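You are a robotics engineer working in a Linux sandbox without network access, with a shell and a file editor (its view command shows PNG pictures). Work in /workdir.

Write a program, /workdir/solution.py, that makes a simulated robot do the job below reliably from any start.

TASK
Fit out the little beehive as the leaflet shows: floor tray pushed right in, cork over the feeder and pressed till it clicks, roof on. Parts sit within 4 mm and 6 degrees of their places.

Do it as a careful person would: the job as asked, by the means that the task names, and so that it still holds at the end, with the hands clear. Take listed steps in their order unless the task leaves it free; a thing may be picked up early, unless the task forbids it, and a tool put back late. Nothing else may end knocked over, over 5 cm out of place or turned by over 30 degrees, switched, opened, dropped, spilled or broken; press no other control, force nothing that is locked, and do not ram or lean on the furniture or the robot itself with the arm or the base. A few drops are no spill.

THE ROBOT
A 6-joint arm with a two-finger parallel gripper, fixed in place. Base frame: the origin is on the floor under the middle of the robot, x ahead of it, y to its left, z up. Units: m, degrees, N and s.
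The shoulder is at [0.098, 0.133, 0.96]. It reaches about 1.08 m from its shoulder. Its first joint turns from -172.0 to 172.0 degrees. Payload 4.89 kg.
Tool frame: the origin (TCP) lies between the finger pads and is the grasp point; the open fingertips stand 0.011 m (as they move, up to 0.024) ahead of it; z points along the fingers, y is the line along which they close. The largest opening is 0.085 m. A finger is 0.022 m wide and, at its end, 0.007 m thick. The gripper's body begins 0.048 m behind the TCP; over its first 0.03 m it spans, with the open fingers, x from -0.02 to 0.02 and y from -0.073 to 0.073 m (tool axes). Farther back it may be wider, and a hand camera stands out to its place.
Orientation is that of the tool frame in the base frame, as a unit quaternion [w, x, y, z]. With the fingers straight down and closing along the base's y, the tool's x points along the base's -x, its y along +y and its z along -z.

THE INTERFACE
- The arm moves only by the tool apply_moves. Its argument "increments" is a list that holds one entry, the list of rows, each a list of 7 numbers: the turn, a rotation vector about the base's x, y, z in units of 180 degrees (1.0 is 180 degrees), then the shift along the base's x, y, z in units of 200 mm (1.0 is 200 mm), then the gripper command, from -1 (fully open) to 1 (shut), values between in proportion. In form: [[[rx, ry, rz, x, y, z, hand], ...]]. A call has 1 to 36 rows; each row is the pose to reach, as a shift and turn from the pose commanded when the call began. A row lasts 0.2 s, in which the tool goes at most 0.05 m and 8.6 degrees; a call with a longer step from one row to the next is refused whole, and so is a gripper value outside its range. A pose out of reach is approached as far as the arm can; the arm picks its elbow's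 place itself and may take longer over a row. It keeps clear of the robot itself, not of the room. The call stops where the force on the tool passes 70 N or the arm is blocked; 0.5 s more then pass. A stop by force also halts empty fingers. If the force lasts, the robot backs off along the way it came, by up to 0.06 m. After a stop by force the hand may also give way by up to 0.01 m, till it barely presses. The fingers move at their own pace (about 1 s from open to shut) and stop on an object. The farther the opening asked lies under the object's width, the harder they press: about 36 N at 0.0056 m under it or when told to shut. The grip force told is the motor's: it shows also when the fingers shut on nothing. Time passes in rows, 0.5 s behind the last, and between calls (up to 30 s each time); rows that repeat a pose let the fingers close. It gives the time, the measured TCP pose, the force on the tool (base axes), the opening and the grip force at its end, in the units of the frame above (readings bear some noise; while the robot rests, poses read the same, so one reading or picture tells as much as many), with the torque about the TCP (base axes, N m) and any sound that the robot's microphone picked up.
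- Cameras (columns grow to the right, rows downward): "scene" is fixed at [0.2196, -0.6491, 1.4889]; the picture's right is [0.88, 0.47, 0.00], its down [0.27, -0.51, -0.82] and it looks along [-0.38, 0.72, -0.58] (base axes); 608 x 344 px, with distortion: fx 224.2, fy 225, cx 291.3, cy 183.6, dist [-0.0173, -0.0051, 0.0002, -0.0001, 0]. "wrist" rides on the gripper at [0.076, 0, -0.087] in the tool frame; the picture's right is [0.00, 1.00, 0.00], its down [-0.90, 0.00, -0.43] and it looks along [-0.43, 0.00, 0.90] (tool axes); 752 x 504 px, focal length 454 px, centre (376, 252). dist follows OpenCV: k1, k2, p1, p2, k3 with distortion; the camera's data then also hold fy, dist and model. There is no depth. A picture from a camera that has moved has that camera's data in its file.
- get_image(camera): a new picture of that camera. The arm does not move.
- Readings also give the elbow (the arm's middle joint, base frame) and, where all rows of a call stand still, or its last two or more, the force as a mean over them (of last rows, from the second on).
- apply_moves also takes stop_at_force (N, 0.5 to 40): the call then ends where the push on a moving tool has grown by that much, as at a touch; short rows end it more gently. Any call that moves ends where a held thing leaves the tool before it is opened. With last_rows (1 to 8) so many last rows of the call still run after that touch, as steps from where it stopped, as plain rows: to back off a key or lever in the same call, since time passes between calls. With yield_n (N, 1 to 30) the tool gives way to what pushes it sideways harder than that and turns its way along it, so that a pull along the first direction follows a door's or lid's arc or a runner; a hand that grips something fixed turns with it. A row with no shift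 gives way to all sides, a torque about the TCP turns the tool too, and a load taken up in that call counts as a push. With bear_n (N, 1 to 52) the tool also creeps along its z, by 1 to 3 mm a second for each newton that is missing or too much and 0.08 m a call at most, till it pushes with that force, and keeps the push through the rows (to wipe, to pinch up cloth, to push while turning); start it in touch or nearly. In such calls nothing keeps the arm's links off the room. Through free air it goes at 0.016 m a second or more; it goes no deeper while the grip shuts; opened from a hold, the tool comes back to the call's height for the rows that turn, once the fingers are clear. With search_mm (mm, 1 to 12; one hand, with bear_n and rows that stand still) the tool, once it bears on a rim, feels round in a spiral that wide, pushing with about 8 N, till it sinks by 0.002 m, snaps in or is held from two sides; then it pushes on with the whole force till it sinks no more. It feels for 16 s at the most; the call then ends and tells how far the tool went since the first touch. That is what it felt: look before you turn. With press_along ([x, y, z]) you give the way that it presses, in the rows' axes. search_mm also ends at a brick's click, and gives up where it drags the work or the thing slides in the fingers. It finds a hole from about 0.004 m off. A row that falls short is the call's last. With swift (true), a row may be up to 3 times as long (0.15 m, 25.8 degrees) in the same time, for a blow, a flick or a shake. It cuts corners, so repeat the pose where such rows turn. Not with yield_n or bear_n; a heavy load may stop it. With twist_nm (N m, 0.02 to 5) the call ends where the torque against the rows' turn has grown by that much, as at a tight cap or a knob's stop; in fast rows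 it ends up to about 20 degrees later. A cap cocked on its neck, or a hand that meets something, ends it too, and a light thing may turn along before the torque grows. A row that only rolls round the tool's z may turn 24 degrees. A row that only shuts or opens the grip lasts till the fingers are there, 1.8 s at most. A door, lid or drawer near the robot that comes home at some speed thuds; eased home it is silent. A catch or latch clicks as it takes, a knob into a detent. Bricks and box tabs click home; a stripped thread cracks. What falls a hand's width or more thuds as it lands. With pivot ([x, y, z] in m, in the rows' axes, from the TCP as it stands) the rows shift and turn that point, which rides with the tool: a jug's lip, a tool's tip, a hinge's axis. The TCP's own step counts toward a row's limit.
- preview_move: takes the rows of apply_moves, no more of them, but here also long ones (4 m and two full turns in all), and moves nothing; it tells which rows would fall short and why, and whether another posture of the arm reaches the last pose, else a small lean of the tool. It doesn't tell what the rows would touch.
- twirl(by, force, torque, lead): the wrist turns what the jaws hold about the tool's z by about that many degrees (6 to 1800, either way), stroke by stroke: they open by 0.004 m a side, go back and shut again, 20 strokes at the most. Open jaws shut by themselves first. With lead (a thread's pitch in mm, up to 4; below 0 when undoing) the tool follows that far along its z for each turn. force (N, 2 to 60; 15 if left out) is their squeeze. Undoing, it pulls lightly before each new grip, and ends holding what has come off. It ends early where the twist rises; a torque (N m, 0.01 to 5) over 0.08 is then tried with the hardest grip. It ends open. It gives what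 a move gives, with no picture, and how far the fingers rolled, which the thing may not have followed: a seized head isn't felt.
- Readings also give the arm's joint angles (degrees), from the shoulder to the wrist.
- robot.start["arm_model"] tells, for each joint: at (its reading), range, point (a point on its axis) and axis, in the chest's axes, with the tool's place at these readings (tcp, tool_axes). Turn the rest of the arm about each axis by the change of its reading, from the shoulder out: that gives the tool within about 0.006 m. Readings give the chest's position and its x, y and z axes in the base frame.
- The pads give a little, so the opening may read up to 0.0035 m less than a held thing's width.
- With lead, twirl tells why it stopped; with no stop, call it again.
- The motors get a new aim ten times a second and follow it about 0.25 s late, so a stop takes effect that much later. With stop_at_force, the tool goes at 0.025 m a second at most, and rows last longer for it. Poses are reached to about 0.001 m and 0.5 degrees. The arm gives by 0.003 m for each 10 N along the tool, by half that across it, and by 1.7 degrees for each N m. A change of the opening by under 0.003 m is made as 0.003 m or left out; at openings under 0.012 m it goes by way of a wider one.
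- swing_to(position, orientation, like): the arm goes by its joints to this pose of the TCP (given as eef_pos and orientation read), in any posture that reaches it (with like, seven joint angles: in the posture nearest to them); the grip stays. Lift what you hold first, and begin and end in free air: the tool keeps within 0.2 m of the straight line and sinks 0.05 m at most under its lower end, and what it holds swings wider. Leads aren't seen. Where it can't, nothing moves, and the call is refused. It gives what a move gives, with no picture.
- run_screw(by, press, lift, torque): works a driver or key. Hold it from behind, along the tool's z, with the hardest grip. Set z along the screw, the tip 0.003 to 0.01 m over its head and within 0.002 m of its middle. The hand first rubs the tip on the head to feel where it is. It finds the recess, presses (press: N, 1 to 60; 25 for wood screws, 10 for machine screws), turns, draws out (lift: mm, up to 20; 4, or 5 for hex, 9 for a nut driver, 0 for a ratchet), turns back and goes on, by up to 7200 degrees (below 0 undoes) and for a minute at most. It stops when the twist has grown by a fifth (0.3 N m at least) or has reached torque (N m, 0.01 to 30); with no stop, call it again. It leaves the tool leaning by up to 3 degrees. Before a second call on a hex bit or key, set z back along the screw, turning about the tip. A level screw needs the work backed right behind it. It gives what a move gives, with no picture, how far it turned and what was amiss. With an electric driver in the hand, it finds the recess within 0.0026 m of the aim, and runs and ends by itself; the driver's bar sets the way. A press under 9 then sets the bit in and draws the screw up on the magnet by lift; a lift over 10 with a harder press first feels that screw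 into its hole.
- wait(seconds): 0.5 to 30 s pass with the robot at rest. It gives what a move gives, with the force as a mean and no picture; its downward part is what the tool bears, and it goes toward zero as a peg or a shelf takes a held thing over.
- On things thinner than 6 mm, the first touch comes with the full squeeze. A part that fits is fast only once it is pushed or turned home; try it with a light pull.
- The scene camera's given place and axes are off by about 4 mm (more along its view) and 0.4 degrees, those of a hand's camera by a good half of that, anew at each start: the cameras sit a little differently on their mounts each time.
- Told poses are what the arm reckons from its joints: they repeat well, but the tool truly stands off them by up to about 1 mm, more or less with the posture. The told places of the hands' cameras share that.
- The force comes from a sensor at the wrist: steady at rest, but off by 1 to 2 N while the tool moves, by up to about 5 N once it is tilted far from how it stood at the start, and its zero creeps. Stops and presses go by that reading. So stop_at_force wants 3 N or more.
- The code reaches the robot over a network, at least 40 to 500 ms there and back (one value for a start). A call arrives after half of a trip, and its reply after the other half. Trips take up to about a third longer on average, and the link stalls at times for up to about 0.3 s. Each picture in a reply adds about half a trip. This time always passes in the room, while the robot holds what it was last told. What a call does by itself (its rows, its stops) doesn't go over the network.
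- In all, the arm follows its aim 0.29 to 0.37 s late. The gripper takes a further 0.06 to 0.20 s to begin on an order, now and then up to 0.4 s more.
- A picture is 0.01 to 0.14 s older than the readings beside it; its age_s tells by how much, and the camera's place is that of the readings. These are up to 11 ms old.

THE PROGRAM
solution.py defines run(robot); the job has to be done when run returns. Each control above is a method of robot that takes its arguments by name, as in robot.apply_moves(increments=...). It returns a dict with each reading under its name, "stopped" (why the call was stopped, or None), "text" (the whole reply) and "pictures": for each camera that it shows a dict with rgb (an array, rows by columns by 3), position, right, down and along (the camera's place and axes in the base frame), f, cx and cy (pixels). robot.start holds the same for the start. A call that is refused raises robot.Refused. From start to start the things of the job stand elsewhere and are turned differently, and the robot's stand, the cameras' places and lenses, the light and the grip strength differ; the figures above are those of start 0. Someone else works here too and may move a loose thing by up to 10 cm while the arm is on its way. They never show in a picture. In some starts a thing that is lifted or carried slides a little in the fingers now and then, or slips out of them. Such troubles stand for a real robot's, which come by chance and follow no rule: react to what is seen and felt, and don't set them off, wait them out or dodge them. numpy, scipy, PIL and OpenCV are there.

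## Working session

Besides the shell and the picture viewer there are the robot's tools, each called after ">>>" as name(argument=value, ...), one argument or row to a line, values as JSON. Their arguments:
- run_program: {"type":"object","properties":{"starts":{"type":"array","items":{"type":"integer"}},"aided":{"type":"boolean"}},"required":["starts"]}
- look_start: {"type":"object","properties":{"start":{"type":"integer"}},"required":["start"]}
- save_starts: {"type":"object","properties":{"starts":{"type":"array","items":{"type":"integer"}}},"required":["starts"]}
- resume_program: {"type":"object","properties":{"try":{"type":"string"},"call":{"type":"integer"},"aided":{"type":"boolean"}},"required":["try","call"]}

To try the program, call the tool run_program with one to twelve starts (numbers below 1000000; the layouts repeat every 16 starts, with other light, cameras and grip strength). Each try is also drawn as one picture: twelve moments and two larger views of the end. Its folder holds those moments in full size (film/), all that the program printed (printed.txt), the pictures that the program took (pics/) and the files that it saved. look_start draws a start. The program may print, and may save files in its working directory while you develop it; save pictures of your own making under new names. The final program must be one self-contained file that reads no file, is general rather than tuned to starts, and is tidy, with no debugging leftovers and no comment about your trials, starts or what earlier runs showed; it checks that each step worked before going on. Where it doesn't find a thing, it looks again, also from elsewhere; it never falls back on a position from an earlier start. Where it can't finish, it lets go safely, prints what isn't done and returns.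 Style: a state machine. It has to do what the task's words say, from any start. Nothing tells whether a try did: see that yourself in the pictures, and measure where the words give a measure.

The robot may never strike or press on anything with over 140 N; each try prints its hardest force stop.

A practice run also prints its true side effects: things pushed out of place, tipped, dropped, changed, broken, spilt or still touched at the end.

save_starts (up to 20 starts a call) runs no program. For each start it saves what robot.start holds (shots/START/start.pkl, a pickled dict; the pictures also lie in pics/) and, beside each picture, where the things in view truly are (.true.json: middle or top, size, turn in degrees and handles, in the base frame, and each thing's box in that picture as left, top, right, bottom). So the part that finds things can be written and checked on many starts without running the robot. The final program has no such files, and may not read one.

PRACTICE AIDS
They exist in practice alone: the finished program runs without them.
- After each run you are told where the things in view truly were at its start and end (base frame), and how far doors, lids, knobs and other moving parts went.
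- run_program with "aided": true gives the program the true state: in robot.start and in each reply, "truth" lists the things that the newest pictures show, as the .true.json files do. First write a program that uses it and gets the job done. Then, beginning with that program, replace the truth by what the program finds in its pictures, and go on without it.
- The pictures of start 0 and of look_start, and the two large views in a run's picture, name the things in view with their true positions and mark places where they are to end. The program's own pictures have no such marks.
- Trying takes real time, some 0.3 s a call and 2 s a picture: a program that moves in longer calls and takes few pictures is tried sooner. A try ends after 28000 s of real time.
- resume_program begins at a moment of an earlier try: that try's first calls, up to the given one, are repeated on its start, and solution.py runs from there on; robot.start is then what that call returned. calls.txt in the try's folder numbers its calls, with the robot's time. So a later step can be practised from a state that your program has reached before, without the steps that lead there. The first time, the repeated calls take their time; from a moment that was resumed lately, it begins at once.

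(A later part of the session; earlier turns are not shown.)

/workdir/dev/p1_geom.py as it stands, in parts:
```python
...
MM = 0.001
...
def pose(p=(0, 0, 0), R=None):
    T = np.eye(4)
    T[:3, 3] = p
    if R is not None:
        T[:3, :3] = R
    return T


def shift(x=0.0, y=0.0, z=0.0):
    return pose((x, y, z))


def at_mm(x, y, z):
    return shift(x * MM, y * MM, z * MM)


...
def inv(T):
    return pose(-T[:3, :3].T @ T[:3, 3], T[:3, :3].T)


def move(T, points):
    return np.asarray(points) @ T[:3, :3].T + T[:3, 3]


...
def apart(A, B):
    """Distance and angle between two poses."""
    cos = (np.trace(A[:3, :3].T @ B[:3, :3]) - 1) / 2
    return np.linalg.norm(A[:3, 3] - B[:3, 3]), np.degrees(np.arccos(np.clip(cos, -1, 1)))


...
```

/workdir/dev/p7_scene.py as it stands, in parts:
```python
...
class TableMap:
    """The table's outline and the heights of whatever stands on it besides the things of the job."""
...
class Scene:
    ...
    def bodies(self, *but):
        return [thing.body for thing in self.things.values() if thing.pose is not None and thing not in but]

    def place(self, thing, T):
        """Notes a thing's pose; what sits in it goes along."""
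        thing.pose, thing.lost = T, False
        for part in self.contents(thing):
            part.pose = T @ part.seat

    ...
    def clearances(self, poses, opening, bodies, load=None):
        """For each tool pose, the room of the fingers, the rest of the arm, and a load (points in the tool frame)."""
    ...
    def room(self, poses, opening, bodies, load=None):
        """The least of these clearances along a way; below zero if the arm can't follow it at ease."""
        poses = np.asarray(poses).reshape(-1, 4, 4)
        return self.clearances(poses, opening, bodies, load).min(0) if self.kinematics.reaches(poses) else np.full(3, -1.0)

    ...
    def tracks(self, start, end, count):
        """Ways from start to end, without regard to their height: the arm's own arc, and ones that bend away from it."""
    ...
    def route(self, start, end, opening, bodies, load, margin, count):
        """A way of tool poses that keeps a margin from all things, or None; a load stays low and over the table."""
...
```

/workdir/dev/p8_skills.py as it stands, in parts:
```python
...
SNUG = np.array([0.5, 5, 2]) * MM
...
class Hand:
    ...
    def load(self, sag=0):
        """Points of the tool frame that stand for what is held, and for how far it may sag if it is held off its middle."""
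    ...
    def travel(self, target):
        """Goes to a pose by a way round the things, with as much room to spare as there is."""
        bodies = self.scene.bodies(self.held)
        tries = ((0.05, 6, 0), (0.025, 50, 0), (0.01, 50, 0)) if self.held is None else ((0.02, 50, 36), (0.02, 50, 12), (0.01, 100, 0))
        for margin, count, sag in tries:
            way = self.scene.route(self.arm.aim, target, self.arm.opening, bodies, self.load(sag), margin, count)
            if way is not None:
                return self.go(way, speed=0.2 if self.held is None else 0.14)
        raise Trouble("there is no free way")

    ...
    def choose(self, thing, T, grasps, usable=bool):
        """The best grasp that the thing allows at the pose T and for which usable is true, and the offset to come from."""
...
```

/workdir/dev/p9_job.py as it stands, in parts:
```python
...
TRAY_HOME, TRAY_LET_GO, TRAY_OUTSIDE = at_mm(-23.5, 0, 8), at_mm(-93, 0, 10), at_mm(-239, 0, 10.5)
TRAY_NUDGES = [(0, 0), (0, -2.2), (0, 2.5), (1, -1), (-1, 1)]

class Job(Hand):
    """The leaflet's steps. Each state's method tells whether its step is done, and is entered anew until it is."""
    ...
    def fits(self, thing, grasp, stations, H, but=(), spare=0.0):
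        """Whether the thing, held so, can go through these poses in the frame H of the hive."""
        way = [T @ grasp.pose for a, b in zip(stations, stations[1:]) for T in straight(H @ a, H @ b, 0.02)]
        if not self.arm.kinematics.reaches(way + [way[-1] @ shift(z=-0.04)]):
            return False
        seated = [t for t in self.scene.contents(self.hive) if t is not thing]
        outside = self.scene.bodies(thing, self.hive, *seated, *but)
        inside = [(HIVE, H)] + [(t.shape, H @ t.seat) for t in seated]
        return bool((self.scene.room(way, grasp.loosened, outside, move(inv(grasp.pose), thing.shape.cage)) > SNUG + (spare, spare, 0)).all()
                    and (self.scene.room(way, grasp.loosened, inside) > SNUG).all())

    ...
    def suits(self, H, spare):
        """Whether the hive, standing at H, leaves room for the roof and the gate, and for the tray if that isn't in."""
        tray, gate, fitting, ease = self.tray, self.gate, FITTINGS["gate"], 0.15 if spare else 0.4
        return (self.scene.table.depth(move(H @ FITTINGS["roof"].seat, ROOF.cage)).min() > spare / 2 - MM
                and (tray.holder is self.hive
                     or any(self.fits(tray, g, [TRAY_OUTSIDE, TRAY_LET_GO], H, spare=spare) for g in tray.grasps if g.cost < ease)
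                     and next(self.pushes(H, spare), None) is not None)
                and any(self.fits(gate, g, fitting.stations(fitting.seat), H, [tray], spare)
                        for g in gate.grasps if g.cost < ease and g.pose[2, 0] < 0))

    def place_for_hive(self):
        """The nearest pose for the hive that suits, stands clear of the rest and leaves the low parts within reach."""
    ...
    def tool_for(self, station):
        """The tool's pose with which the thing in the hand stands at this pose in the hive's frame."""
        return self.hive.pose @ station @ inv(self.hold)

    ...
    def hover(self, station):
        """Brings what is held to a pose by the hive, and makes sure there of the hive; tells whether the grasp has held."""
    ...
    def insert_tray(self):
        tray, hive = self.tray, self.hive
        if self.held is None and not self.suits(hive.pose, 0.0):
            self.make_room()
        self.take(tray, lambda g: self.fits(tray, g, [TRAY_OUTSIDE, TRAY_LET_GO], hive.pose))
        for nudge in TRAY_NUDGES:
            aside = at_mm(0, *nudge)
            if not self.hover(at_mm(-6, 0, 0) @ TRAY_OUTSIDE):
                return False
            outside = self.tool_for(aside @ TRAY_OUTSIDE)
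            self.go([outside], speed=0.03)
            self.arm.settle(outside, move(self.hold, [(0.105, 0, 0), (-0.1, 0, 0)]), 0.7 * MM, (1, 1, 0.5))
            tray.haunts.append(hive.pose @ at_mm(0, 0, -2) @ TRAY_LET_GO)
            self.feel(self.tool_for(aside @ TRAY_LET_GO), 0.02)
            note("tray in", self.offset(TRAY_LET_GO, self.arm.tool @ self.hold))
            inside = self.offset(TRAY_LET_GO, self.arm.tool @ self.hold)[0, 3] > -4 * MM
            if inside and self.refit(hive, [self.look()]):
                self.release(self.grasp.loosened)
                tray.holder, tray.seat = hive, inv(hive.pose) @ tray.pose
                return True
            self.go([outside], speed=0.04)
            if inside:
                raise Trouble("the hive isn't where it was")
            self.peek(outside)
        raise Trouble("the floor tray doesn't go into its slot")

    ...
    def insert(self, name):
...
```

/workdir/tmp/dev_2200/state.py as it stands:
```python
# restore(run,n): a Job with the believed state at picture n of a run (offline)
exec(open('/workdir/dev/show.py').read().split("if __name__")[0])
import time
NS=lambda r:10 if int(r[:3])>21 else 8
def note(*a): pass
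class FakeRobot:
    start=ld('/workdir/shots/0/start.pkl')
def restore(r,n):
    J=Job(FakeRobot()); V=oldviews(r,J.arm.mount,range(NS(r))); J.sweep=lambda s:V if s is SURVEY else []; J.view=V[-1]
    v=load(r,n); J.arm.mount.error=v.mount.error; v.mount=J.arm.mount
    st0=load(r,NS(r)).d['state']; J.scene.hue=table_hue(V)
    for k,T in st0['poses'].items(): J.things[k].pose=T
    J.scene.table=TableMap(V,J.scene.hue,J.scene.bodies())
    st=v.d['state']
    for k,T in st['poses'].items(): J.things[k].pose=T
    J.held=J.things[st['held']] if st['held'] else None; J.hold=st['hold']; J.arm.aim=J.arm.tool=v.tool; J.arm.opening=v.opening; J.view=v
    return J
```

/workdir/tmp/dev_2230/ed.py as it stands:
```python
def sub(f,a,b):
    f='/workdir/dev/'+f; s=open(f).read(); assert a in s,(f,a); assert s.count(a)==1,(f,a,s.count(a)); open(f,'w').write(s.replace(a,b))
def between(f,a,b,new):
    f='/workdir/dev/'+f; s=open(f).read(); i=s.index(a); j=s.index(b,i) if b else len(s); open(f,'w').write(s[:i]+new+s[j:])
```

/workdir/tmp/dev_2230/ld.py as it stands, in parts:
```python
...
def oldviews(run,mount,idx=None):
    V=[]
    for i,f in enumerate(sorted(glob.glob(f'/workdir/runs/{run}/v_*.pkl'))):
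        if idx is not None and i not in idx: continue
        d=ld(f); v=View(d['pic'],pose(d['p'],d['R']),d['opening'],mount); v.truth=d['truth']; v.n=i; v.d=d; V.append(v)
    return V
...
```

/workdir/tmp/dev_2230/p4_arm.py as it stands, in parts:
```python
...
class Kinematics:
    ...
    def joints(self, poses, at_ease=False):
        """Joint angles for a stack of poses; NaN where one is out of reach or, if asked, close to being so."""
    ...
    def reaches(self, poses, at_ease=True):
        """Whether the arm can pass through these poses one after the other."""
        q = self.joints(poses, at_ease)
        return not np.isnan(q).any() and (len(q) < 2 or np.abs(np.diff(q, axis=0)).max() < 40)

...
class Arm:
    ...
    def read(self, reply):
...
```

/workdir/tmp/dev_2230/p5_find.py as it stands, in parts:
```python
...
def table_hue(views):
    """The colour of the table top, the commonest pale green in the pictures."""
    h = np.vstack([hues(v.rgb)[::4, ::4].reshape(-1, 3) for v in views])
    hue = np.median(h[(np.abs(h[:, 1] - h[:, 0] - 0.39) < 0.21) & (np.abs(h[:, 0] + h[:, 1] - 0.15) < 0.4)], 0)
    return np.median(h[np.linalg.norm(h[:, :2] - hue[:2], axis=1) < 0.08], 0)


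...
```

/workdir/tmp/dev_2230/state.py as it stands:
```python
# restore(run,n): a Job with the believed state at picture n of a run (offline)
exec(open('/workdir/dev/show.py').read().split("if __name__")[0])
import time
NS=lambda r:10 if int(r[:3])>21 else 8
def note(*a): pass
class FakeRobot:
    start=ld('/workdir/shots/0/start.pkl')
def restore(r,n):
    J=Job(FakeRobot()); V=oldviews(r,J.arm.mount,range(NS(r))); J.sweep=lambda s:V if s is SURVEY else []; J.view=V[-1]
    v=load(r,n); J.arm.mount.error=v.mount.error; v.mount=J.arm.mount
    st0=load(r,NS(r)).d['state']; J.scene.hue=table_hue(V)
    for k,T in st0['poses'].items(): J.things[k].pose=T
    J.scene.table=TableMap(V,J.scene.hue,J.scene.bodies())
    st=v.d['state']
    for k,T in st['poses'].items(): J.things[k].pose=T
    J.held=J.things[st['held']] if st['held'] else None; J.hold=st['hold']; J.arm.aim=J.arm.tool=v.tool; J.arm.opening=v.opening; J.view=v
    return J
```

>>> run_program(
  starts=[80,81,82,84,85,86,92,93],
  aided=true,
)

```text
start 80: the program ran to its end; ended at 1748 s after 642 calls; force stops 0; side effects: nuc frame was dropped, not set down; nuc frame was dropped, not set down; nuc tray was dropped, not set down; picture: runs/032_start80/film.png
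truly, at the start (base frame, m): hive body middle [0.678, 0.342, 0.813], turned -145.0 degrees; floor tray middle [0.457, 0.458, 0.754], turned -175.0 degrees; entrance gate middle [1.038, 0.057, 0.745], turned 47.0 degrees; queen excluder middle [0.81, 0.032, 0.803], turned -45.0 degrees; feeder middle [0.298, 0.607, 0.792], turned 149.0 degrees; comb frame middle [0.689, 0.152, 0.798], turned -45.0 degrees; comb frame middle [0.719, 0.122, 0.798], turned -45.0 degrees; comb frame middle [0.749, 0.093, 0.798], turned -45.0 degrees; comb frame middle [0.779, 0.063, 0.798], turned -45.0 degrees; crown board middle [0.528, 0.697, 0.751], turned 134.0 degrees; hive roof middle [0.908, 0.194, 0.778], turned 137.0 degrees; cork middle [0.852, -0.119, 0.75], turned 36.0 degrees
truly, at the end (base frame, m): hive body middle [0.693, 0.374, 0.813], turned 65.0 degrees; floor tray middle [0.669, 0.359, 0.762], turned 65.0 degrees; entrance gate middle [0.731, 0.298, 0.802], turned 65.0 degrees; hive roof middle [0.68, 0.381, 0.908], turned 65.0 degrees; leaflet middle [0.898, 0.567, 0.873], turned -47.0 degrees; frame holder middle [0.75, 0.092, 0.754], turned -45.0 degrees
floor tray:1; gate:2; feeder:1; frame 2:1; frame 4:1; crown board:1; cork:1; roof:1

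start 81: the program crashed; ended at 2276 s after 720 calls; force stops 0; side effects: nuc gate holder was pushed out of place; picture: runs/032_start81/film.png
truly, at the start (base frame, m): hive body middle [0.69, 0.246, 0.813], turned -42.0 degrees; floor tray middle [0.418, 0.422, 0.754], turned -82.0 degrees; entrance gate middle [0.957, -0.17, 0.745], turned 42.0 degrees; queen excluder middle [0.874, -0.048, 0.803], turned -43.0 degrees; feeder middle [0.292, 0.615, 0.792], turned 101.0 degrees; comb frame middle [0.75, 0.067, 0.798], turned -43.0 degrees; comb frame middle [0.78, 0.039, 0.798], turned -43.0 degrees; comb frame middle [0.811, 0.01, 0.798], turned -43.0 degrees; comb frame middle [0.842, -0.018, 0.798], turned -43.0 degrees; crown board middle [0.587, 0.533, 0.751], turned -45.0 degrees; hive roof middle [0.972, 0.12, 0.778], turned -44.0 degrees; cork middle [1.065, -0.104, 0.75], turned 36.0 degrees
truly, at the end (base frame, m): hive body middle [0.693, 0.243, 0.813], turned -43.0 degrees; entrance gate middle [0.921, 0.044, 0.753], turned -134.0 degrees; feeder middle [0.763, 0.199, 0.818], turned 137.0 degrees; crown board middle [0.703, 0.253, 0.89], turned -43.0 degrees; hive roof middle [0.982, 0.122, 0.778], turned -40.0 degrees; cork middle [0.962, -0.026, 0.76], turned 135.0 degrees; frame holder middle [0.812, 0.008, 0.754], turned -43.0 degrees
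Traceback (most recent call last):
  File "solution.py", line 2342, in run
    done,troubled=enter(job),False
                  ~~~~~^^^^^
  File "solution.py", line 2191, in press_cork
    top = shift(*cork.seat[:2, 3], BOARD_REST * MM + 18 * MM)
                 ~~~~~~~~~^^^^^^^
TypeError: 'NoneType' object is not subscriptable

start 82: the program crashed; ended at 1865 s after 620 calls; force stops 0; side effects: none; picture: runs/032_start82/film.png
truly, at the start (base frame, m): hive body middle [0.525, 0.225, 0.813], turned -132.0 degrees; floor tray middle [0.318, 0.373, 0.754], turned -57.0 degrees; entrance gate middle [0.84, -0.232, 0.745], turned 137.0 degrees; queen excluder middle [0.71, -0.056, 0.803], turned -52.0 degrees; feeder middle [0.192, 0.641, 0.792], turned 75.0 degrees; comb frame middle [0.605, 0.078, 0.798], turned -52.0 degrees; comb frame middle [0.631, 0.045, 0.798], turned -52.0 degrees; comb frame middle [0.657, 0.012, 0.798], turned -52.0 degrees; comb frame middle [0.683, -0.021, 0.798], turned -52.0 degrees; crown board middle [0.435, 0.57, 0.751], turned 147.0 degrees; hive roof middle [0.864, 0.104, 0.778], turned -36.0 degrees; cork middle [0.959, -0.121, 0.75], turned -171.0 degrees; frame holder middle [0.658, 0.011, 0.754], turned -52.0 degrees
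truly, at the end (base frame, m): hive body middle [0.597, 0.246, 0.813], turned -27.0 degrees; entrance gate middle [0.519, 0.211, 0.802], turned -26.0 degrees; feeder middle [0.676, 0.223, 0.818], turned -27.0 degrees; crown board middle [0.604, 0.259, 0.89], turned -27.0 degrees; hive roof middle [0.864, 0.104, 0.778], turned -36.0 degrees; cork middle [0.664, 0.117, 0.757], turned -156.0 degrees; frame holder middle [0.659, 0.01, 0.754], turned -52.0 degrees
Traceback (most recent call last):
  File "solution.py", line 2342, in run
    done,troubled=enter(job),False
                  ~~~~~^^^^^
  File "solution.py", line 2191, in press_cork
    top = shift(*cork.seat[:2, 3], BOARD_REST * MM + 18 * MM)
                 ~~~~~~~~~^^^^^^^
TypeError: 'NoneType' object is not subscriptable

start 84: the program crashed; ended at 260 s after 88 calls; force stops 0; side effects: none; picture: runs/032_start84/film.png
truly, at the start (base frame, m): hive body middle [0.658, 0.134, 0.813], turned 38.0 degrees; floor tray middle [0.407, 0.249, 0.754], turned -117.0 degrees; entrance gate middle [0.995, -0.172, 0.745], turned 44.0 degrees; queen excluder middle [0.794, -0.183, 0.803], turned -44.0 degrees; feeder middle [0.405, 0.514, 0.792], turned 9.0 degrees; comb frame middle [0.672, -0.065, 0.798], turned -44.0 degrees; comb frame middle [0.702, -0.094, 0.798], turned -44.0 degrees; comb frame middle [0.732, -0.123, 0.798], turned -44.0 degrees; comb frame middle [0.763, -0.152, 0.798], turned -44.0 degrees; crown board middle [0.57, 0.392, 0.751], turned 139.0 degrees; hive roof middle [0.888, 0.006, 0.778], turned -45.0 degrees; cork middle [0.929, -0.293, 0.75], turned 81.0 degrees; frame holder middle [0.733, -0.124, 0.754], turned -44.0 degrees
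truly, at the end (base frame, m): hive body middle [0.672, 0.151, 0.813], turned 53.0 degrees; floor tray middle [0.371, 0.169, 0.742], turned 120.0 degrees; entrance gate middle [0.995, -0.172, 0.745], turned 44.0 degrees; queen excluder middle [0.794, -0.183, 0.803], turned -44.0 degrees; feeder middle [0.405, 0.514, 0.792], turned 9.0 degrees; comb frame middle [0.672, -0.065, 0.798], turned -44.0 degrees; comb frame middle [0.702, -0.094, 0.798], turned -44.0 degrees; comb frame middle [0.732, -0.123, 0.798], turned -44.0 degrees; comb frame middle [0.763, -0.152, 0.798], turned -44.0 degrees; crown board middle [0.57, 0.392, 0.751], turned 139.0 degrees; hive roof middle [0.888, 0.006, 0.778], turned -45.0 degrees; cork middle [0.929, -0.293, 0.75], turned 81.0 degrees; leaflet middle [0.861, 0.401, 0.873], turned -49.0 degrees
Traceback (most recent call last):
  File "solution.py", line 2342, in run
    done,troubled=enter(job),False
                  ~~~~~^^^^^
  File "solution.py", line 2081, in push_tray
    start = at_mm(tray.seat[0, 3] / MM - 8, 0, 11) @ P
                  ~~~~~~~~~^^^^^^
TypeError: 'NoneType' object is not subscriptable

start 85: the program crashed; ended at 1627 s after 559 calls; force stops 0; side effects: none; picture: runs/032_start85/film.png
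truly, at the start (base frame, m): hive body middle [0.692, 0.183, 0.813], turned -49.0 degrees; floor tray middle [0.448, 0.37, 0.754], turned 130.0 degrees; entrance gate middle [0.965, -0.221, 0.753], turned 35.0 degrees; queen excluder middle [0.888, -0.111, 0.803], turned -44.0 degrees; feeder middle [0.399, 0.608, 0.792], turned 107.0 degrees; comb frame middle [0.766, 0.008, 0.798], turned -44.0 degrees; comb frame middle [0.796, -0.021, 0.798], turned -44.0 degrees; comb frame middle [0.826, -0.051, 0.798], turned -44.0 degrees; comb frame middle [0.856, -0.08, 0.798], turned -44.0 degrees; crown board middle [0.589, 0.491, 0.751], turned -37.0 degrees; hive roof middle [0.979, 0.041, 0.778], turned -45.0 degrees; cork middle [0.858, -0.229, 0.75], turned 95.0 degrees
truly, at the end (base frame, m): hive body middle [0.692, 0.183, 0.813], turned -49.0 degrees; entrance gate middle [0.607, 0.18, 0.802], turned -49.0 degrees; queen excluder middle [0.732, 0.159, 0.821], turned -49.0 degrees; feeder middle [0.756, 0.132, 0.818], turned 131.0 degrees; comb frame middle [0.716, 0.179, 0.827], turned -49.0 degrees; comb frame middle [0.693, 0.206, 0.827], turned -49.0 degrees; comb frame middle [0.669, 0.234, 0.827], turned -49.0 degrees; comb frame middle [0.653, 0.252, 0.838], turned 131.0 degrees; crown board middle [0.589, 0.491, 0.751], turned -37.0 degrees; hive roof middle [0.979, 0.041, 0.778], turned -45.0 degrees; cork middle [0.858, -0.229, 0.75], turned 95.0 degrees; frame holder middle [0.828, -0.053, 0.754], turned -44.0 degrees
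Traceback (most recent call last):
  File "solution.py", line 2342, in run
    done,troubled=enter(job),False
                  ~~~~~^^^^^
  File "solution.py", line 2123, in insert
    base = self.things["crown board"].seat @ inv(FITTINGS["crown board"].seat) if thing is self.cork else UPRIGHT
           ~~~~~~~~~~~~~~~~~~~~~~~~~~~~~~~~^~~~~~~~~~~~~~~~~~~~~~~~~~~~~~~~~~~
ValueError: matmul: Input operand 0 does not have enough dimensions (has 0, gufunc core with signature (n?,k),(k,m?)->(n?,m?) requires 1)

start 86: the program ran to its end; ended at 1836 s after 654 calls; force stops 0; side effects: nuc frame on the floor; picture: runs/032_start86/film.png
truly, at the start (base frame, m): hive body middle [0.607, 0.196, 0.813], turned -127.0 degrees; floor tray middle [0.399, 0.319, 0.754], turned 129.0 degrees; entrance gate middle [0.928, -0.134, 0.751], turned 30.0 degrees; queen excluder middle [0.778, -0.098, 0.803], turned -37.0 degrees; feeder middle [0.311, 0.517, 0.792], turned 20.0 degrees; comb frame middle [0.643, 0.005, 0.798], turned -37.0 degrees; comb frame middle [0.676, -0.021, 0.798], turned -37.0 degrees; comb frame middle [0.71, -0.046, 0.798], turned -37.0 degrees; comb frame middle [0.743, -0.071, 0.798], turned -37.0 degrees; crown board middle [0.476, 0.577, 0.751], turned -35.0 degrees; hive roof middle [0.987, -0.011, 0.778], turned 138.0 degrees; cork middle [0.864, -0.277, 0.75], turned 71.0 degrees; frame holder middle [0.711, -0.047, 0.754], turned -37.0 degrees
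truly, at the end (base frame, m): hive body middle [0.652, 0.189, 0.813], turned -37.0 degrees; entrance gate middle [0.569, 0.168, 0.802], turned -37.0 degrees; comb frame middle [1.032, 0.411, 0.009], turned 43.0 degrees; hive roof middle [0.662, 0.2, 0.908], turned 143.0 degrees; frame holder middle [0.711, -0.047, 0.754], turned -37.0 degrees
floor tray:1; gate:1; feeder:1; frame 2:FAIL the frame 2 isn't to be seen; frame 4:1; crown board:1; cork:1; roof:1

start 92: the program crashed; ended at 1611 s after 511 calls; force stops 0; side effects: nuc gate on the floor; picture: runs/032_start92/film.png
truly, at the start (base frame, m): hive body middle [0.58, 0.308, 0.813], turned -43.0 degrees; floor tray middle [0.393, 0.511, 0.754], turned -36.0 degrees; entrance gate middle [0.674, 0.025, 0.745], turned -62.0 degrees; queen excluder middle [0.81, 0.032, 0.803], turned -45.0 degrees; feeder middle [0.314, 0.706, 0.792], turned -21.0 degrees; comb frame middle [0.689, 0.152, 0.798], turned -45.0 degrees; comb frame middle [0.719, 0.122, 0.798], turned -45.0 degrees; comb frame middle [0.749, 0.093, 0.798], turned -45.0 degrees; comb frame middle [0.779, 0.063, 0.798], turned -45.0 degrees; crown board middle [0.51, 0.618, 0.751], turned -40.0 degrees; hive roof middle [0.919, 0.209, 0.778], turned -49.0 degrees; cork middle [0.928, -0.121, 0.75], turned -112.0 degrees
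truly, at the end (base frame, m): hive body middle [0.589, 0.309, 0.813], turned -43.0 degrees; floor tray middle [0.581, 0.336, 0.762], turned -43.0 degrees; entrance gate middle [-0.523, -0.808, 0.013], turned -87.0 degrees; queen excluder middle [0.632, 0.289, 0.821], turned -43.0 degrees; feeder middle [0.791, 0.385, 0.767], turned 149.0 degrees; comb frame middle [0.614, 0.307, 0.827], turned -43.0 degrees; comb frame middle [0.587, 0.331, 0.827], turned -43.0 degrees; comb frame middle [0.561, 0.356, 0.827], turned -43.0 degrees; comb frame middle [0.534, 0.379, 0.827], turned 137.0 degrees; crown board middle [0.51, 0.618, 0.751], turned -40.0 degrees; hive roof middle [0.919, 0.209, 0.778], turned -49.0 degrees; cork middle [0.928, -0.121, 0.75], turned -112.0 degrees; frame holder middle [0.75, 0.092, 0.754], turned -45.0 degrees
Traceback (most recent call last):
  File "solution.py", line 2342, in run
    done,troubled=enter(job),False
                  ~~~~~^^^^^
  File "solution.py", line 2123, in insert
    base = self.things["crown board"].seat @ inv(FITTINGS["crown board"].seat) if thing is self.cork else UPRIGHT
           ~~~~~~~~~~~~~~~~~~~~~~~~~~~~~~~~^~~~~~~~~~~~~~~~~~~~~~~~~~~~~~~~~~~
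ValueError: matmul: Input operand 0 does not have enough dimensions (has 0, gufunc core with signature (n?,k),(k,m?)->(n?,m?) requires 1)

start 93: the program crashed; ended at 507 s after 162 calls; force stops 0; side effects: none; picture: runs/032_start93/film.png
truly, at the start (base frame, m): hive body middle [0.557, 0.288, 0.813], turned 65.0 degrees; floor tray middle [0.342, 0.45, 0.754], turned -51.0 degrees; entrance gate middle [0.613, -0.063, 0.745], turned 10.0 degrees; queen excluder middle [0.739, -0.039, 0.803], turned -45.0 degrees; feeder middle [0.241, 0.351, 0.792], turned 56.0 degrees; comb frame middle [0.619, 0.081, 0.798], turned -45.0 degrees; comb frame middle [0.648, 0.052, 0.798], turned -45.0 degrees; comb frame middle [0.678, 0.022, 0.798], turned -45.0 degrees; comb frame middle [0.708, -0.008, 0.798], turned -45.0 degrees; crown board middle [0.44, 0.66, 0.751], turned -53.0 degrees; hive roof middle [0.923, 0.043, 0.778], turned -55.0 degrees; cork middle [0.862, -0.132, 0.75], turned 45.0 degrees; frame holder middle [0.679, 0.021, 0.754], turned -45.0 degrees
truly, at the end (base frame, m): hive body middle [0.567, 0.316, 0.813], turned 80.0 degrees; floor tray middle [0.343, 0.451, 0.754], turned -51.0 degrees; entrance gate middle [0.613, -0.063, 0.745], turned 10.0 degrees; queen excluder middle [0.739, -0.039, 0.803], turned -45.0 degrees; feeder middle [0.241, 0.351, 0.792], turned 56.0 degrees; comb frame middle [0.619, 0.081, 0.798], turned -45.0 degrees; comb frame middle [0.648, 0.052, 0.798], turned -45.0 degrees; comb frame middle [0.678, 0.022, 0.798], turned -45.0 degrees; comb frame middle [0.708, -0.008, 0.798], turned -45.0 degrees; crown board middle [0.44, 0.66, 0.751], turned -53.0 degrees; hive roof middle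 [0.923, 0.043, 0.778], turned -55.0 degrees; cork middle [0.862, -0.132, 0.75], turned 45.0 degrees; beeswax cake middle [0.502, 0.884, 0.755], turned -45.0 degrees
Traceback (most recent call last):
  File "solution.py", line 2342, in run
    done,troubled=enter(job),False
                  ~~~~~^^^^^
  File "solution.py", line 2081, in push_tray
    start = at_mm(tray.seat[0, 3] / MM - 8, 0, 11) @ P
                  ~~~~~~~~~^^^^^^
TypeError: 'NoneType' object is not subscriptable
```

```bash
cd /workdir; cat > dev/ev.sh <<'E'
#!/bin/bash
# ev.sh RUN [FROM [TO]] : events only
for R in /workdir/runs/$1*; do echo "== $(basename $R)"; sed -n "/${2:-STATE}/,${3:+/$3/}${3:+p}$([ -z "$3" ] && echo '$p')" $R/log.txt | grep "DROP\|TROUBLE\|found\| lay \|drag\|grip \|lowered\|sits\|tray in\|reply\|near 0.[0-3]\|anyhow.* 0\.[0-4][0-9]* \[" | cut -c1-${W:-135}; done
E
chmod +x dev/ev.sh; grep -H "RESULT.*False" runs/032*/log.txt | cut -c1-90; dev/ev.sh 032_start84 DROP; dev/ev.sh 032_start93 "STATE make"
```

```text
runs/032_start81/log.txt:#120 v38 t373 RESULT put the gate in False 3
runs/032_start81/log.txt:#721 v247 t2276 RESULT put the cork in False 3
runs/032_start82/log.txt:#621 v196 t1864 RESULT put the cork in False 3
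runs/032_start84/log.txt:#89 v31 t260 RESULT put the floor tray in False 3
runs/032_start85/log.txt:#543 v175 t1474 RESULT put the frame 4 in False 3
runs/032_start85/log.txt:#560 v181 t1627 RESULT put the crown board in False 3
runs/032_start86/log.txt:#400 v148 t1151 RESULT put the frame 2 in False 3
runs/032_start92/log.txt:#219 v91 t629 RESULT put the gate in False 3
runs/032_start92/log.txt:#280 v112 t814 RESULT put the feeder in False 3
runs/032_start92/log.txt:#403 v154 t1189 RESULT put the frame 2 in False 3
runs/032_start92/log.txt:#512 v189 t1611 RESULT put the crown board in False 3
runs/032_start93/log.txt:#163 v54 t507 RESULT put the floor tray in False 3
== 032_start84
#58 v18 t134 DROP floor_tray 19 23 [489.1 257.4 910.3|-0.2 -0.1 111.7]
#58 v18 t134 TROUBLE the floor tray slipped out of the fingers
#59 v18 t138 STATE put the floor tray in
#74 v25 t185 found floor tray [370.4 171.5 756.0|86.7 150.3 -4.1]
#78 v27 t222 TROUBLE the floor tray can't be taken
#79 v27 t230 STATE put the floor tray in
#83 v29 t237 TROUBLE the floor tray can't be taken
#84 v29 t246 STATE put the floor tray in
#88 v31 t252 TROUBLE the floor tray can't be taken
#89 v31 t260 RESULT put the floor tray in False 3
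== 032_start93
#28 v11 t68 grip hive 0.012 31.3 [-0.01 -0.26  0.75]
#41 v15 t92 STATE put the floor tray in
#49 v17 t112 grip floor tray 0.0071 30.9 [ 0.3  -0.06  0.8 ]
#51 v18 t114 TROUBLE there is no free way
#61 v18 t150 STATE put the floor tray in
#76 v25 t192 found floor tray [343.4 449.5 740.5|0.2 -0.1 -51.2]
#87 v29 t238 grip floor tray 0.0069 30.4 [0.38 0.08 1.22]
#89 v30 t240 TROUBLE there is no free way
#95 v30 t270 STATE put the floor tray in
#110 v37 t311 found floor tray [343.7 450.3 740.5|0.1 -0.2 -51.0]
#121 v41 t359 grip floor tray 0.0069 30.5 [0.18 0.22 0.71]
#123 v42 t361 TROUBLE there is no free way
#129 v42 t390 STATE put the floor tray in
#144 v49 t431 found floor tray [343.6 450.7 740.4|0.3 -0.2 -51.0]
#155 v53 t477 grip floor tray 0.0069 31 [0.03 0.34 0.84]
#157 v54 t479 TROUBLE there is no free way
#163 v54 t507 RESULT put the floor tray in False 3
```

```bash
cd /workdir; grep -A14 "STATE put the floor" runs/032_start93/log.txt | head -14 | cut -c1-150; cat > tmp/t4.py <<'E'
import sys; sys.argv=['x']
exec(open('/workdir/dev/state.py').read())
np.set_printoptions(precision=0,suppress=True,linewidth=200)
J=restore('032_start93',18); S=J.scene; t=J.tray; J.grasp=min(t.grasps,key=lambda g:np.dot(apart(g.pose,inv(J.hold)),(1,MM)))
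start=J.arm.aim; end=J.tool_for(at_mm(-6,0,0)@TRAY_OUTSIDE); B=S.bodies(t); L=J.load()
print(S.kinematics.joints([start,end])); print(S.clearances(np.array([start,end]),J.arm.opening,B,L)*1000, start[:3,3]*1000,end[:3,3]*1000)
print(S.kinematics.joints([end],True))
for w in S.tracks(start,end,4): print(S.kinematics.reaches(w,at_ease=False),np.isnan(S.kinematics.joints(w)[:,0])*1)
for m,c in((0.02,50),(0.01,100)): print(S.route(start,end,J.arm.opening,B,L,m,c) is not None)
E
python3 tmp/t4.py; sed -n 1,74p dev/p4_arm.py
```

```text
#41 v15 t92 STATE put the floor tray in
#41 v15 t92 grasp floor tray [-101.5 0.0 30.0|127.3 127.3 0.0] 0 [-0.    0.    0.09]
#45 v16 t106 refit floor tray [0.5 -1.7 -0.3|0.0 0.0 0.0] 0.8571 146
#46 v16 t108 settle 0 [0.222 0.171 0.565]
#47 v17 t108 near 0.8466 118
#49 v17 t112 grip floor tray 0.0071 30.9 [ 0.3  -0.06  0.8 ]
#49 v17 t112 draw out [0.0 0.0 25.0|0.0 0.0 0.0]
#51 v18 t114 hold floor tray 0.7081 72 [0.0 -0.5 0.2|0.0 0.0 -0.0]
#51 v18 t114 slid floor tray 0.8494 73 [-0.5 -0.4 1.2|0.0 -0.7 -0.3]
#51 v18 t114 sight 0
#51 v18 t114 TROUBLE there is no free way
#58 v18 t142 settle 4 [0.274 0.362 0.376]
#61 v18 t150 STATE put the floor tray in
#70 v22 t167 refit crown board [0.7 -1.1 0.3|0.0 0.0 0.1] 0.707 711
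[[  54.   28.  112.  140.   90. -165.]
 [ -21.   17.  135.  151.   90.  -11.]]
[[30. 66. 24.]
 [16. 47.  3.]] [278. 528. 795.] [490. -23. 781.]
[[-21.  17. 135. 151.  90. -11.]]
True [0 0 0 0 0 0 0 0 0 0 0 0 0 0 0 0 0 0 0 0 0 0 0 0 0 0 0 0 0 0 0 0 0 0 0 0 0 0 0 0 0 0 0 0 0 0 0]
True [0 0 0 0 0 0 0 0 0 0 0 0 0 0 0 0 0 0 0 0 0 0 0 0 0 0 0 0 0 0 0 0 0 0 0 0 0 0 0 0 0 0 0 0 0 0 0]
False [0 0 0 0 0 0 1 1 1 1 1 0 0 0 0 0 0 0 0 0 0 0 0 0 1 0 0 0 0 0 0 0 0 0 0 0 0 0 0 0 0 0 0 0 0 0 0]
True [0 0 0 0 0 0 0 0 0 0 0 0 0 0 0 0 0 0 0 0 0 0 0 0 0 0 0 0 0 0 0 0 0 0 0 0 0 0 0 0 0 0 0 0 0 0 0]
False
False


# ---------------------------------------------------------------- the arm

class Kinematics:
    """The arm's joints for tool poses and back, in the elbow-up posture. Angles are in degrees."""

    UPPER, FORE, SIDE, WRIST, HAND = 0.425, 0.392, 0.134, 0.1, 0.242
    BULK = np.array([(0, 0, -125, 45), (82, 0, -100, 14), (0, -45, -55, 42), (0, 45, -55, 42), (0, 0, 5, 50)]) * MM

    def __init__(self, start):
        model = start["arm_model"]
        self.shoulder = np.array(start["chest position"]) + model["point"][0]
        limits = np.delete(np.array(model["range"], float), 2, axis=0)
        self.low = np.maximum(limits[:, 0], [-124, -64, 2, -64, 14, -180])
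        self.high = np.minimum(limits[:, 1], [124, 112, 156, 219, 166, 180])
        self.spare = np.array([4, 4, 11, 4, 4, 4])

    def joints(self, poses, at_ease=False):
        """Joint angles for a stack of poses; NaN where one is out of reach or, if asked, close to being so."""
        poses = np.asarray(poses).reshape(-1, 4, 4)
        ahead, across = poses[:, :3, 2], poses[:, :3, 0]
        w = poses[:, :3, 3] - self.HAND * ahead - self.shoulder
        with np.errstate(invalid="ignore"):
            base = np.arctan2(w[:, 1], w[:, 0]) - np.arcsin(self.SIDE / np.hypot(w[:, 0], w[:, 1]))
            out = np.stack([np.cos(base), np.sin(base), 0 * base], 1)
            swing = np.arccos(np.clip(np.sum(ahead * np.cross(Z, out), 1), -1, 1))
            pitch = np.pi / 2 - np.arctan2(np.sum(ahead * out, 1), -ahead[:, 2])
            offset = out * np.sin(pitch)[:, None] + Z * np.cos(pitch)[:, None]
            r, h = np.sum(w * out, 1) - self.WRIST * np.sin(pitch), w[:, 2] - self.WRIST * np.cos(pitch)
            elbow = np.arccos((r * r + h * h - self.UPPER ** 2 - self.FORE ** 2) / (2 * self.UPPER * self.FORE))
            lift = np.arctan2(r, h) - np.arctan2(self.FORE * np.sin(elbow), self.UPPER + self.FORE * np.cos(elbow))
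            roll = np.arctan2(np.sum(np.cross(-offset, across) * ahead, 1), np.sum(-offset * across, 1))
            q = np.degrees(np.stack([base, lift, elbow, lift + elbow + np.pi / 2 - pitch, swing, roll], 1))
            q[~(np.minimum(q - self.low, self.high - q) >= self.spare * at_ease).all(1)] = np.nan
            q[self.own_gap(q) < 0.012 + 0.01 * at_ease] = np.nan
        return q

    def own_gap(self, q):
        """How far the hand is from the forearm, the upper arm and the robot's column."""
        knee, fore, first, _, poses = self.links(q)
        centres = self.BULK[:, :3] @ poses[:, :3, :3].transpose(0, 2, 1) + poses[:, None, :3, 3]
        side, shoulder, gaps = first - fore, np.broadcast_to(self.shoulder, knee.shape), []
        for a, b, radius in ((knee, fore, 0.06), (shoulder + side, knee + side, 0.08), (shoulder - Z, shoulder, 0.13)):
            along, offsets = (b - a)[:, None], centres - a[:, None]
            t = np.clip(np.sum(offsets * along, 2) / np.sum(along * along, 2), 0, 1)
            gaps.append(np.linalg.norm(offsets - t[..., None] * along, axis=2) - self.BULK[:, 3] - radius)
        return np.min(gaps, (0, 2))

    def reaches(self, poses, at_ease=True):
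        """Whether the arm can pass through these poses one after the other."""
        q = self.joints(poses, at_ease)
        return not np.isnan(q).any() and (len(q) < 2 or np.abs(np.diff(q, axis=0)).max() < 40)

    def links(self, q):
        """Elbow, end of the forearm, the two wrist points and the tool's poses for a stack of joint angles."""
        base, lift, elbow, bend, swing, roll = np.radians(np.atleast_2d(q)).T
        out = np.stack([np.cos(base), np.sin(base), 0 * base], 1)
        side = np.cross(Z, out)

        def leaning(angle):
            return out * np.sin(angle)[:, None] + Z * np.cos(angle)[:, None]

        pitch = lift + elbow + np.pi / 2 - bend
        knee = self.shoulder + self.UPPER * leaning(lift)
        fore = knee + self.FORE * leaning(lift + elbow)
        first = fore + self.SIDE * side
        second = first + self.WRIST * leaning(pitch)
        ahead = leaning(pitch + np.pi / 2) * np.sin(swing)[:, None] + side * np.cos(swing)[:, None]
        across = -leaning(pitch) * np.cos(roll)[:, None] - np.cross(ahead, leaning(pitch)) * np.sin(roll)[:, None]
        poses = np.tile(np.eye(4), (len(base), 1, 1))
        poses[:, :3] = np.stack([across, np.cross(ahead, across), ahead, second + self.HAND * ahead], 2)
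        return knee, fore, first, second, poses
```

```bash
cd /workdir; python3 - <<'E'
import sys; sys.path.insert(0,'/workdir/dev')
from ed import *
sub('p9_job.py','TRAY_NUDGES = ','TRAY_WAY = [at_mm(-245, 0, 120), at_mm(-245, 0, 10.5), TRAY_LET_GO]\nTRAY_NUDGES = ')
sub('p9_job.py','self.fits(tray, g, [TRAY_OUTSIDE, TRAY_LET_GO], H, spare=spare)','self.fits(tray, g, TRAY_WAY, H, spare=spare)')
sub('p9_job.py','self.fits(tray, g, [TRAY_OUTSIDE, TRAY_LET_GO], hive.pose)','self.fits(tray, g, TRAY_WAY, hive.pose)')
sub('p9_job.py','self.hover(at_mm(-6, 0, 0) @ TRAY_OUTSIDE)','self.hover(TRAY_WAY[1])')
sub('p9_job.py','''        return bool((self.scene.room(way, grasp.loosened, outside, move(inv(grasp.pose), thing.shape.cage)) > SNUG + (spare, spare, 0)).all()
''','''        load = move(inv(grasp.pose), thing.shape.cage)
        return bool((self.scene.room(way, grasp.loosened, outside, load) > SNUG + (spare, spare, spare / 2)).all()
''')
sub('p8_skills.py','''        tries = ((0.05, 6, 0), (0.025, 50, 0), (0.01, 50, 0)) if self.held is None else ((0.02, 50, 36), (0.02, 50, 12), (0.01, 100, 0))
        for margin, count, sag in tries:
''','''        roomy = ((0.05, 6, 0), (0.025, 50, 0)) if self.held is None else ((0.02, 50, 36), (0.02, 50, 12))
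        for margin, count, sag in (*roomy, (0.01, 100, 0), (0.004, 100, 0)):
''')
E
cat > tmp/t5.py <<'E'
# hive placing on the believed state after the survey, for many runs
import sys,os; A=sys.argv[1:]; sys.argv=['x']
exec(open('/workdir/dev/state.py').read())
from multiprocessing import Pool
cv2.setNumThreads(1)
def one(run):
    J=Job(FakeRobot()); V=oldviews(run,J.arm.mount,range(10)); v=load(run,10); J.arm.mount.error=v.mount.error; J.view=V[-1]; S=J.scene; S.hue=table_hue(V)
    for k,T in v.d['state']['poses'].items(): J.things[k].pose=T
    S.table=TableMap(V,S.hue,S.bodies()); J.arm.aim=J.arm.tool=V[-1].tool; H0=H=J.hive.pose; t0=time.time()
    try: H=H if J.suits(H,0.004) else J.place_for_hive(); d=apart(H,H0); pl='moved %.0f mm %.0f deg %.0fs'%(d[0]*1000,d[1],time.time()-t0)
    except Trouble as e: return run+' '+str(e)
    S.place(J.hive,H); t=J.tray; ok=lambda g:J.fits(t,g,TRAY_WAY,H); c=J.choose(t,t.pose,t.grasps,ok)
    if c is None: return run+' '+pl+' tray needs a lay'
    J.held,J.grasp,J.hold=t,c[0],inv(c[0].pose); a=shift(z=0.025)@t.pose@c[0].pose; b=J.tool_for(TRAY_WAY[1])
    m=next((m for m,n in((0.02,50),(0.01,100),(0.004,100)) if S.route(a,b,0.007,S.bodies(t),J.load(),m,n) is not None),None)
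    return '%s %s route %s'%(run,pl,m)
runs=sorted(os.path.basename(r) for a in A for r in glob.glob(f'/workdir/runs/{a}*'))
for r in Pool(2).imap(one,runs): print(r,flush=True)
E
timeout 570 python3 tmp/t5.py 032 031 030 027_start30 027_start12 027_start45
```

```text
027_start12 moved 9 mm 0 deg 0s route 0.02
027_start30 moved 22 mm 15 deg 0s tray needs a lay
027_start45 moved 26 mm 15 deg 0s route 0.02
030_start0 moved 51 mm 150 deg 1s route 0.01
030_start3 moved 0 mm 0 deg 0s route 0.02
030_start8 moved 56 mm 165 deg 2s route 0.02
030_start9 moved 0 mm 0 deg 0s route 0.01
031_start65 moved 0 mm 0 deg 0s route 0.02
031_start66 moved 78 mm 105 deg 3s route 0.02
031_start68 moved 18 mm 15 deg 0s route 0.02
031_start69 moved 0 mm 0 deg 0s route 0.02
031_start70 moved 41 mm 90 deg 1s route 0.01
031_start71 moved 38 mm 0 deg 0s route 0.02
031_start74 moved 10 mm 120 deg 1s route 0.02
031_start75 moved 7 mm 15 deg 0s tray needs a lay
031_start76 moved 9 mm 60 deg 1s tray needs a lay
031_start77 moved 26 mm 15 deg 0s route 0.02
031_start79 moved 32 mm 60 deg 1s route 0.02
031_start9 moved 0 mm 0 deg 0s route 0.01
032_start80 moved 50 mm 150 deg 2s route 0.01
032_start81 moved 0 mm 0 deg 0s route 0.02
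032_start82 moved 78 mm 105 deg 3s route 0.02
032_start84 moved 17 mm 15 deg 0s route 0.02
032_start85 moved 0 mm 0 deg 0s route 0.02
032_start86 moved 41 mm 90 deg 1s route 0.01
032_start92 moved 9 mm 0 deg 0s route 0.02
032_start93 moved 26 mm 15 deg 0s route 0.02
```

```bash
cd /workdir; dev/ev.sh 032_start81 "STATE put the gate" "RESULT put the gate"; dev/ev.sh 032_start81 "DROP cork" "RESULT put the cork";  dev/ev.sh 032_start82 "DROP cork" "RESULT put the cork"; dev/ev.sh 032_start92 "STATE put the gate" "RESULT put the gate"
```

```text
== 032_start81
#82 v24 t208 grip gate 0.06 26.5 [0.6  1.31 0.83]
#84 v25 t211 lay gate [520.0 418.0 743.6|69.0 0.0 0.0] [520.0 418.0 742.8|68.0 0.0 0.0]
#88 v25 t223 DROP gate 26 30 [919.6 144.9 847.2|69.5 -15.0 -22.4]
#88 v25 t223 TROUBLE the gate slipped out of the fingers
#105 v32 t287 found gate [922.6 44.5 773.9|81.1 -83.1 -97.8]
#109 v34 t326 TROUBLE the gate can't be taken
#114 v36 t344 TROUBLE the gate can't be taken
#119 v38 t362 TROUBLE the gate can't be taken
== 032_start81
#520 v167 t1577 DROP cork 168 172 [998.1 -1.6 804.7|-2.5 -1.3 -140.6]
#520 v167 t1577 TROUBLE the cork slipped out of the fingers
#534 v173 t1624 found cork [969.9 -18.2 760.1|73.3 -52.9 -14.5]
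#538 v175 t1652 drag cork 0.11 [ 0.707 -0.707] 0 [951.2 -8.8 803.1|76.4 132.3 -20.5]
#544 v175 t1683 dragged [-1.   2.7  3.5] [1028.6 -85.2 790.5|76.3 132.4 -20.7]
#560 v182 t1725 found cork [1007.2 -133.0 767.3|147.1 -86.7 53.3]
#576 v189 t1784 found cork [1004.8 -136.9 768.1|0.2 145.6 -3.3]
#592 v196 t1838 found cork [969.8 -18.0 759.8|73.6 -51.5 -15.4]
#592 v196 t1838 drag cork 0.11 [ 0.707 -0.707] 0 [951.5 -8.8 803.1|76.4 132.3 -20.5]
#598 v196 t1878 dragged [-1.4  5.2  5. ] [1029.2 -86.5 764.4|76.7 132.2 -20.4]
#614 v203 t1919 found cork [1023.9 -158.3 747.0|-34.4 27.0 165.4]
#627 v208 t1956 found cork [1017.8 -152.7 748.2|9.0 -35.0 -147.8]
#642 v214 t2002 found cork [1010.5 -150.8 767.9|52.8 144.9 18.8]
#654 v219 t2049 found cork [1017.0 -138.9 769.3|-143.9 59.0 -38.0]
#668 v225 t2090 found cork [1030.2 -162.7 748.2|-51.7 17.0 137.0]
#682 v231 t2136 found cork [1011.9 -153.2 762.6|158.8 -47.1 59.0]
#696 v237 t2179 found cork [1028.9 -155.9 750.9|-59.1 8.2 155.0]
#710 v243 t2228 found cork [969.9 -18.2 760.4|64.1 -63.3 -1.3]
#710 v243 t2228 TROUBLE the cork doesn't stay where it is seen
#715 v245 t2251 TROUBLE the cork can't be taken
#720 v247 t2267 TROUBLE the cork can't be taken
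== 032_start82
#590 v183 t1749 DROP cork 184 188 [756.7 134.9 864.6|0.2 0.4 -175.6]
#590 v183 t1749 TROUBLE the cork slipped out of the fingers
#606 v190 t1798 found cork [660.4 111.1 749.6|-22.9 38.2 43.7]
#610 v192 t1821 TROUBLE the cork can't be taken
#615 v194 t1838 TROUBLE the cork can't be taken
#620 v196 t1856 TROUBLE the cork can't be taken
== 032_start92
#74 v24 t170 grip gate 0.06 39.9 [-0.29 -0.17  0.09]
#76 v25 t174 lay gate [349.0 373.6 740.0|-16.6 4.5 -29.8] [352.0 378.8 740.0|-87.8 23.5 -23.5]
#78 v25 t179    reply  [-0.1 -0.3 -1. ] {'heard': 'thud, thud, thud'}
#79 v25 t180    reply  [-0.2 -0.4 -1.2] {'heard': 'thud'}
#80 v25 t182 DROP gate 26 30 [697.4 31.3 879.1|59.7 -36.4 -54.4]
#80 v25 t182 TROUBLE the gate slipped out of the fingers
#90 v29 t204 anyhow gate 0.1545 [558.3 175.4 913.1|-100.5 2.7 -59.8] 0.571 21 -0.00215 0.00363
#110 v39 t247 anyhow gate 0.3035 [819.2 559.7 804.4|60.4 -125.2 45.3] 0.3308 388 0.007211 -0.003687
#126 v47 t306 TROUBLE the gate isn't to be seen
#136 v51 t351 anyhow gate 0.351 [620.5 229.5 815.2|-20.4 -70.0 -27.4] 0.5216 88 -0.01534 -0.002994
#156 v61 t398 anyhow gate 0.3101 [806.9 564.4 785.5|62.5 -92.2 66.3] 0.3395 419 0.0003401 0.002133
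#172 v69 t456 TROUBLE the gate isn't to be seen
#182 v73 t501 anyhow gate 0.2462 [572.7 241.2 786.8|6.0 -2.5 131.7] 0.3319 163 -0.04072 -0.002997
#202 v83 t547 anyhow gate 0.3362 [832.0 497.4 742.1|-18.5 -33.3 93.3] 0.3617 504 0.002199 -0.001484
#218 v91 t606 TROUBLE the gate isn't to be seen
```

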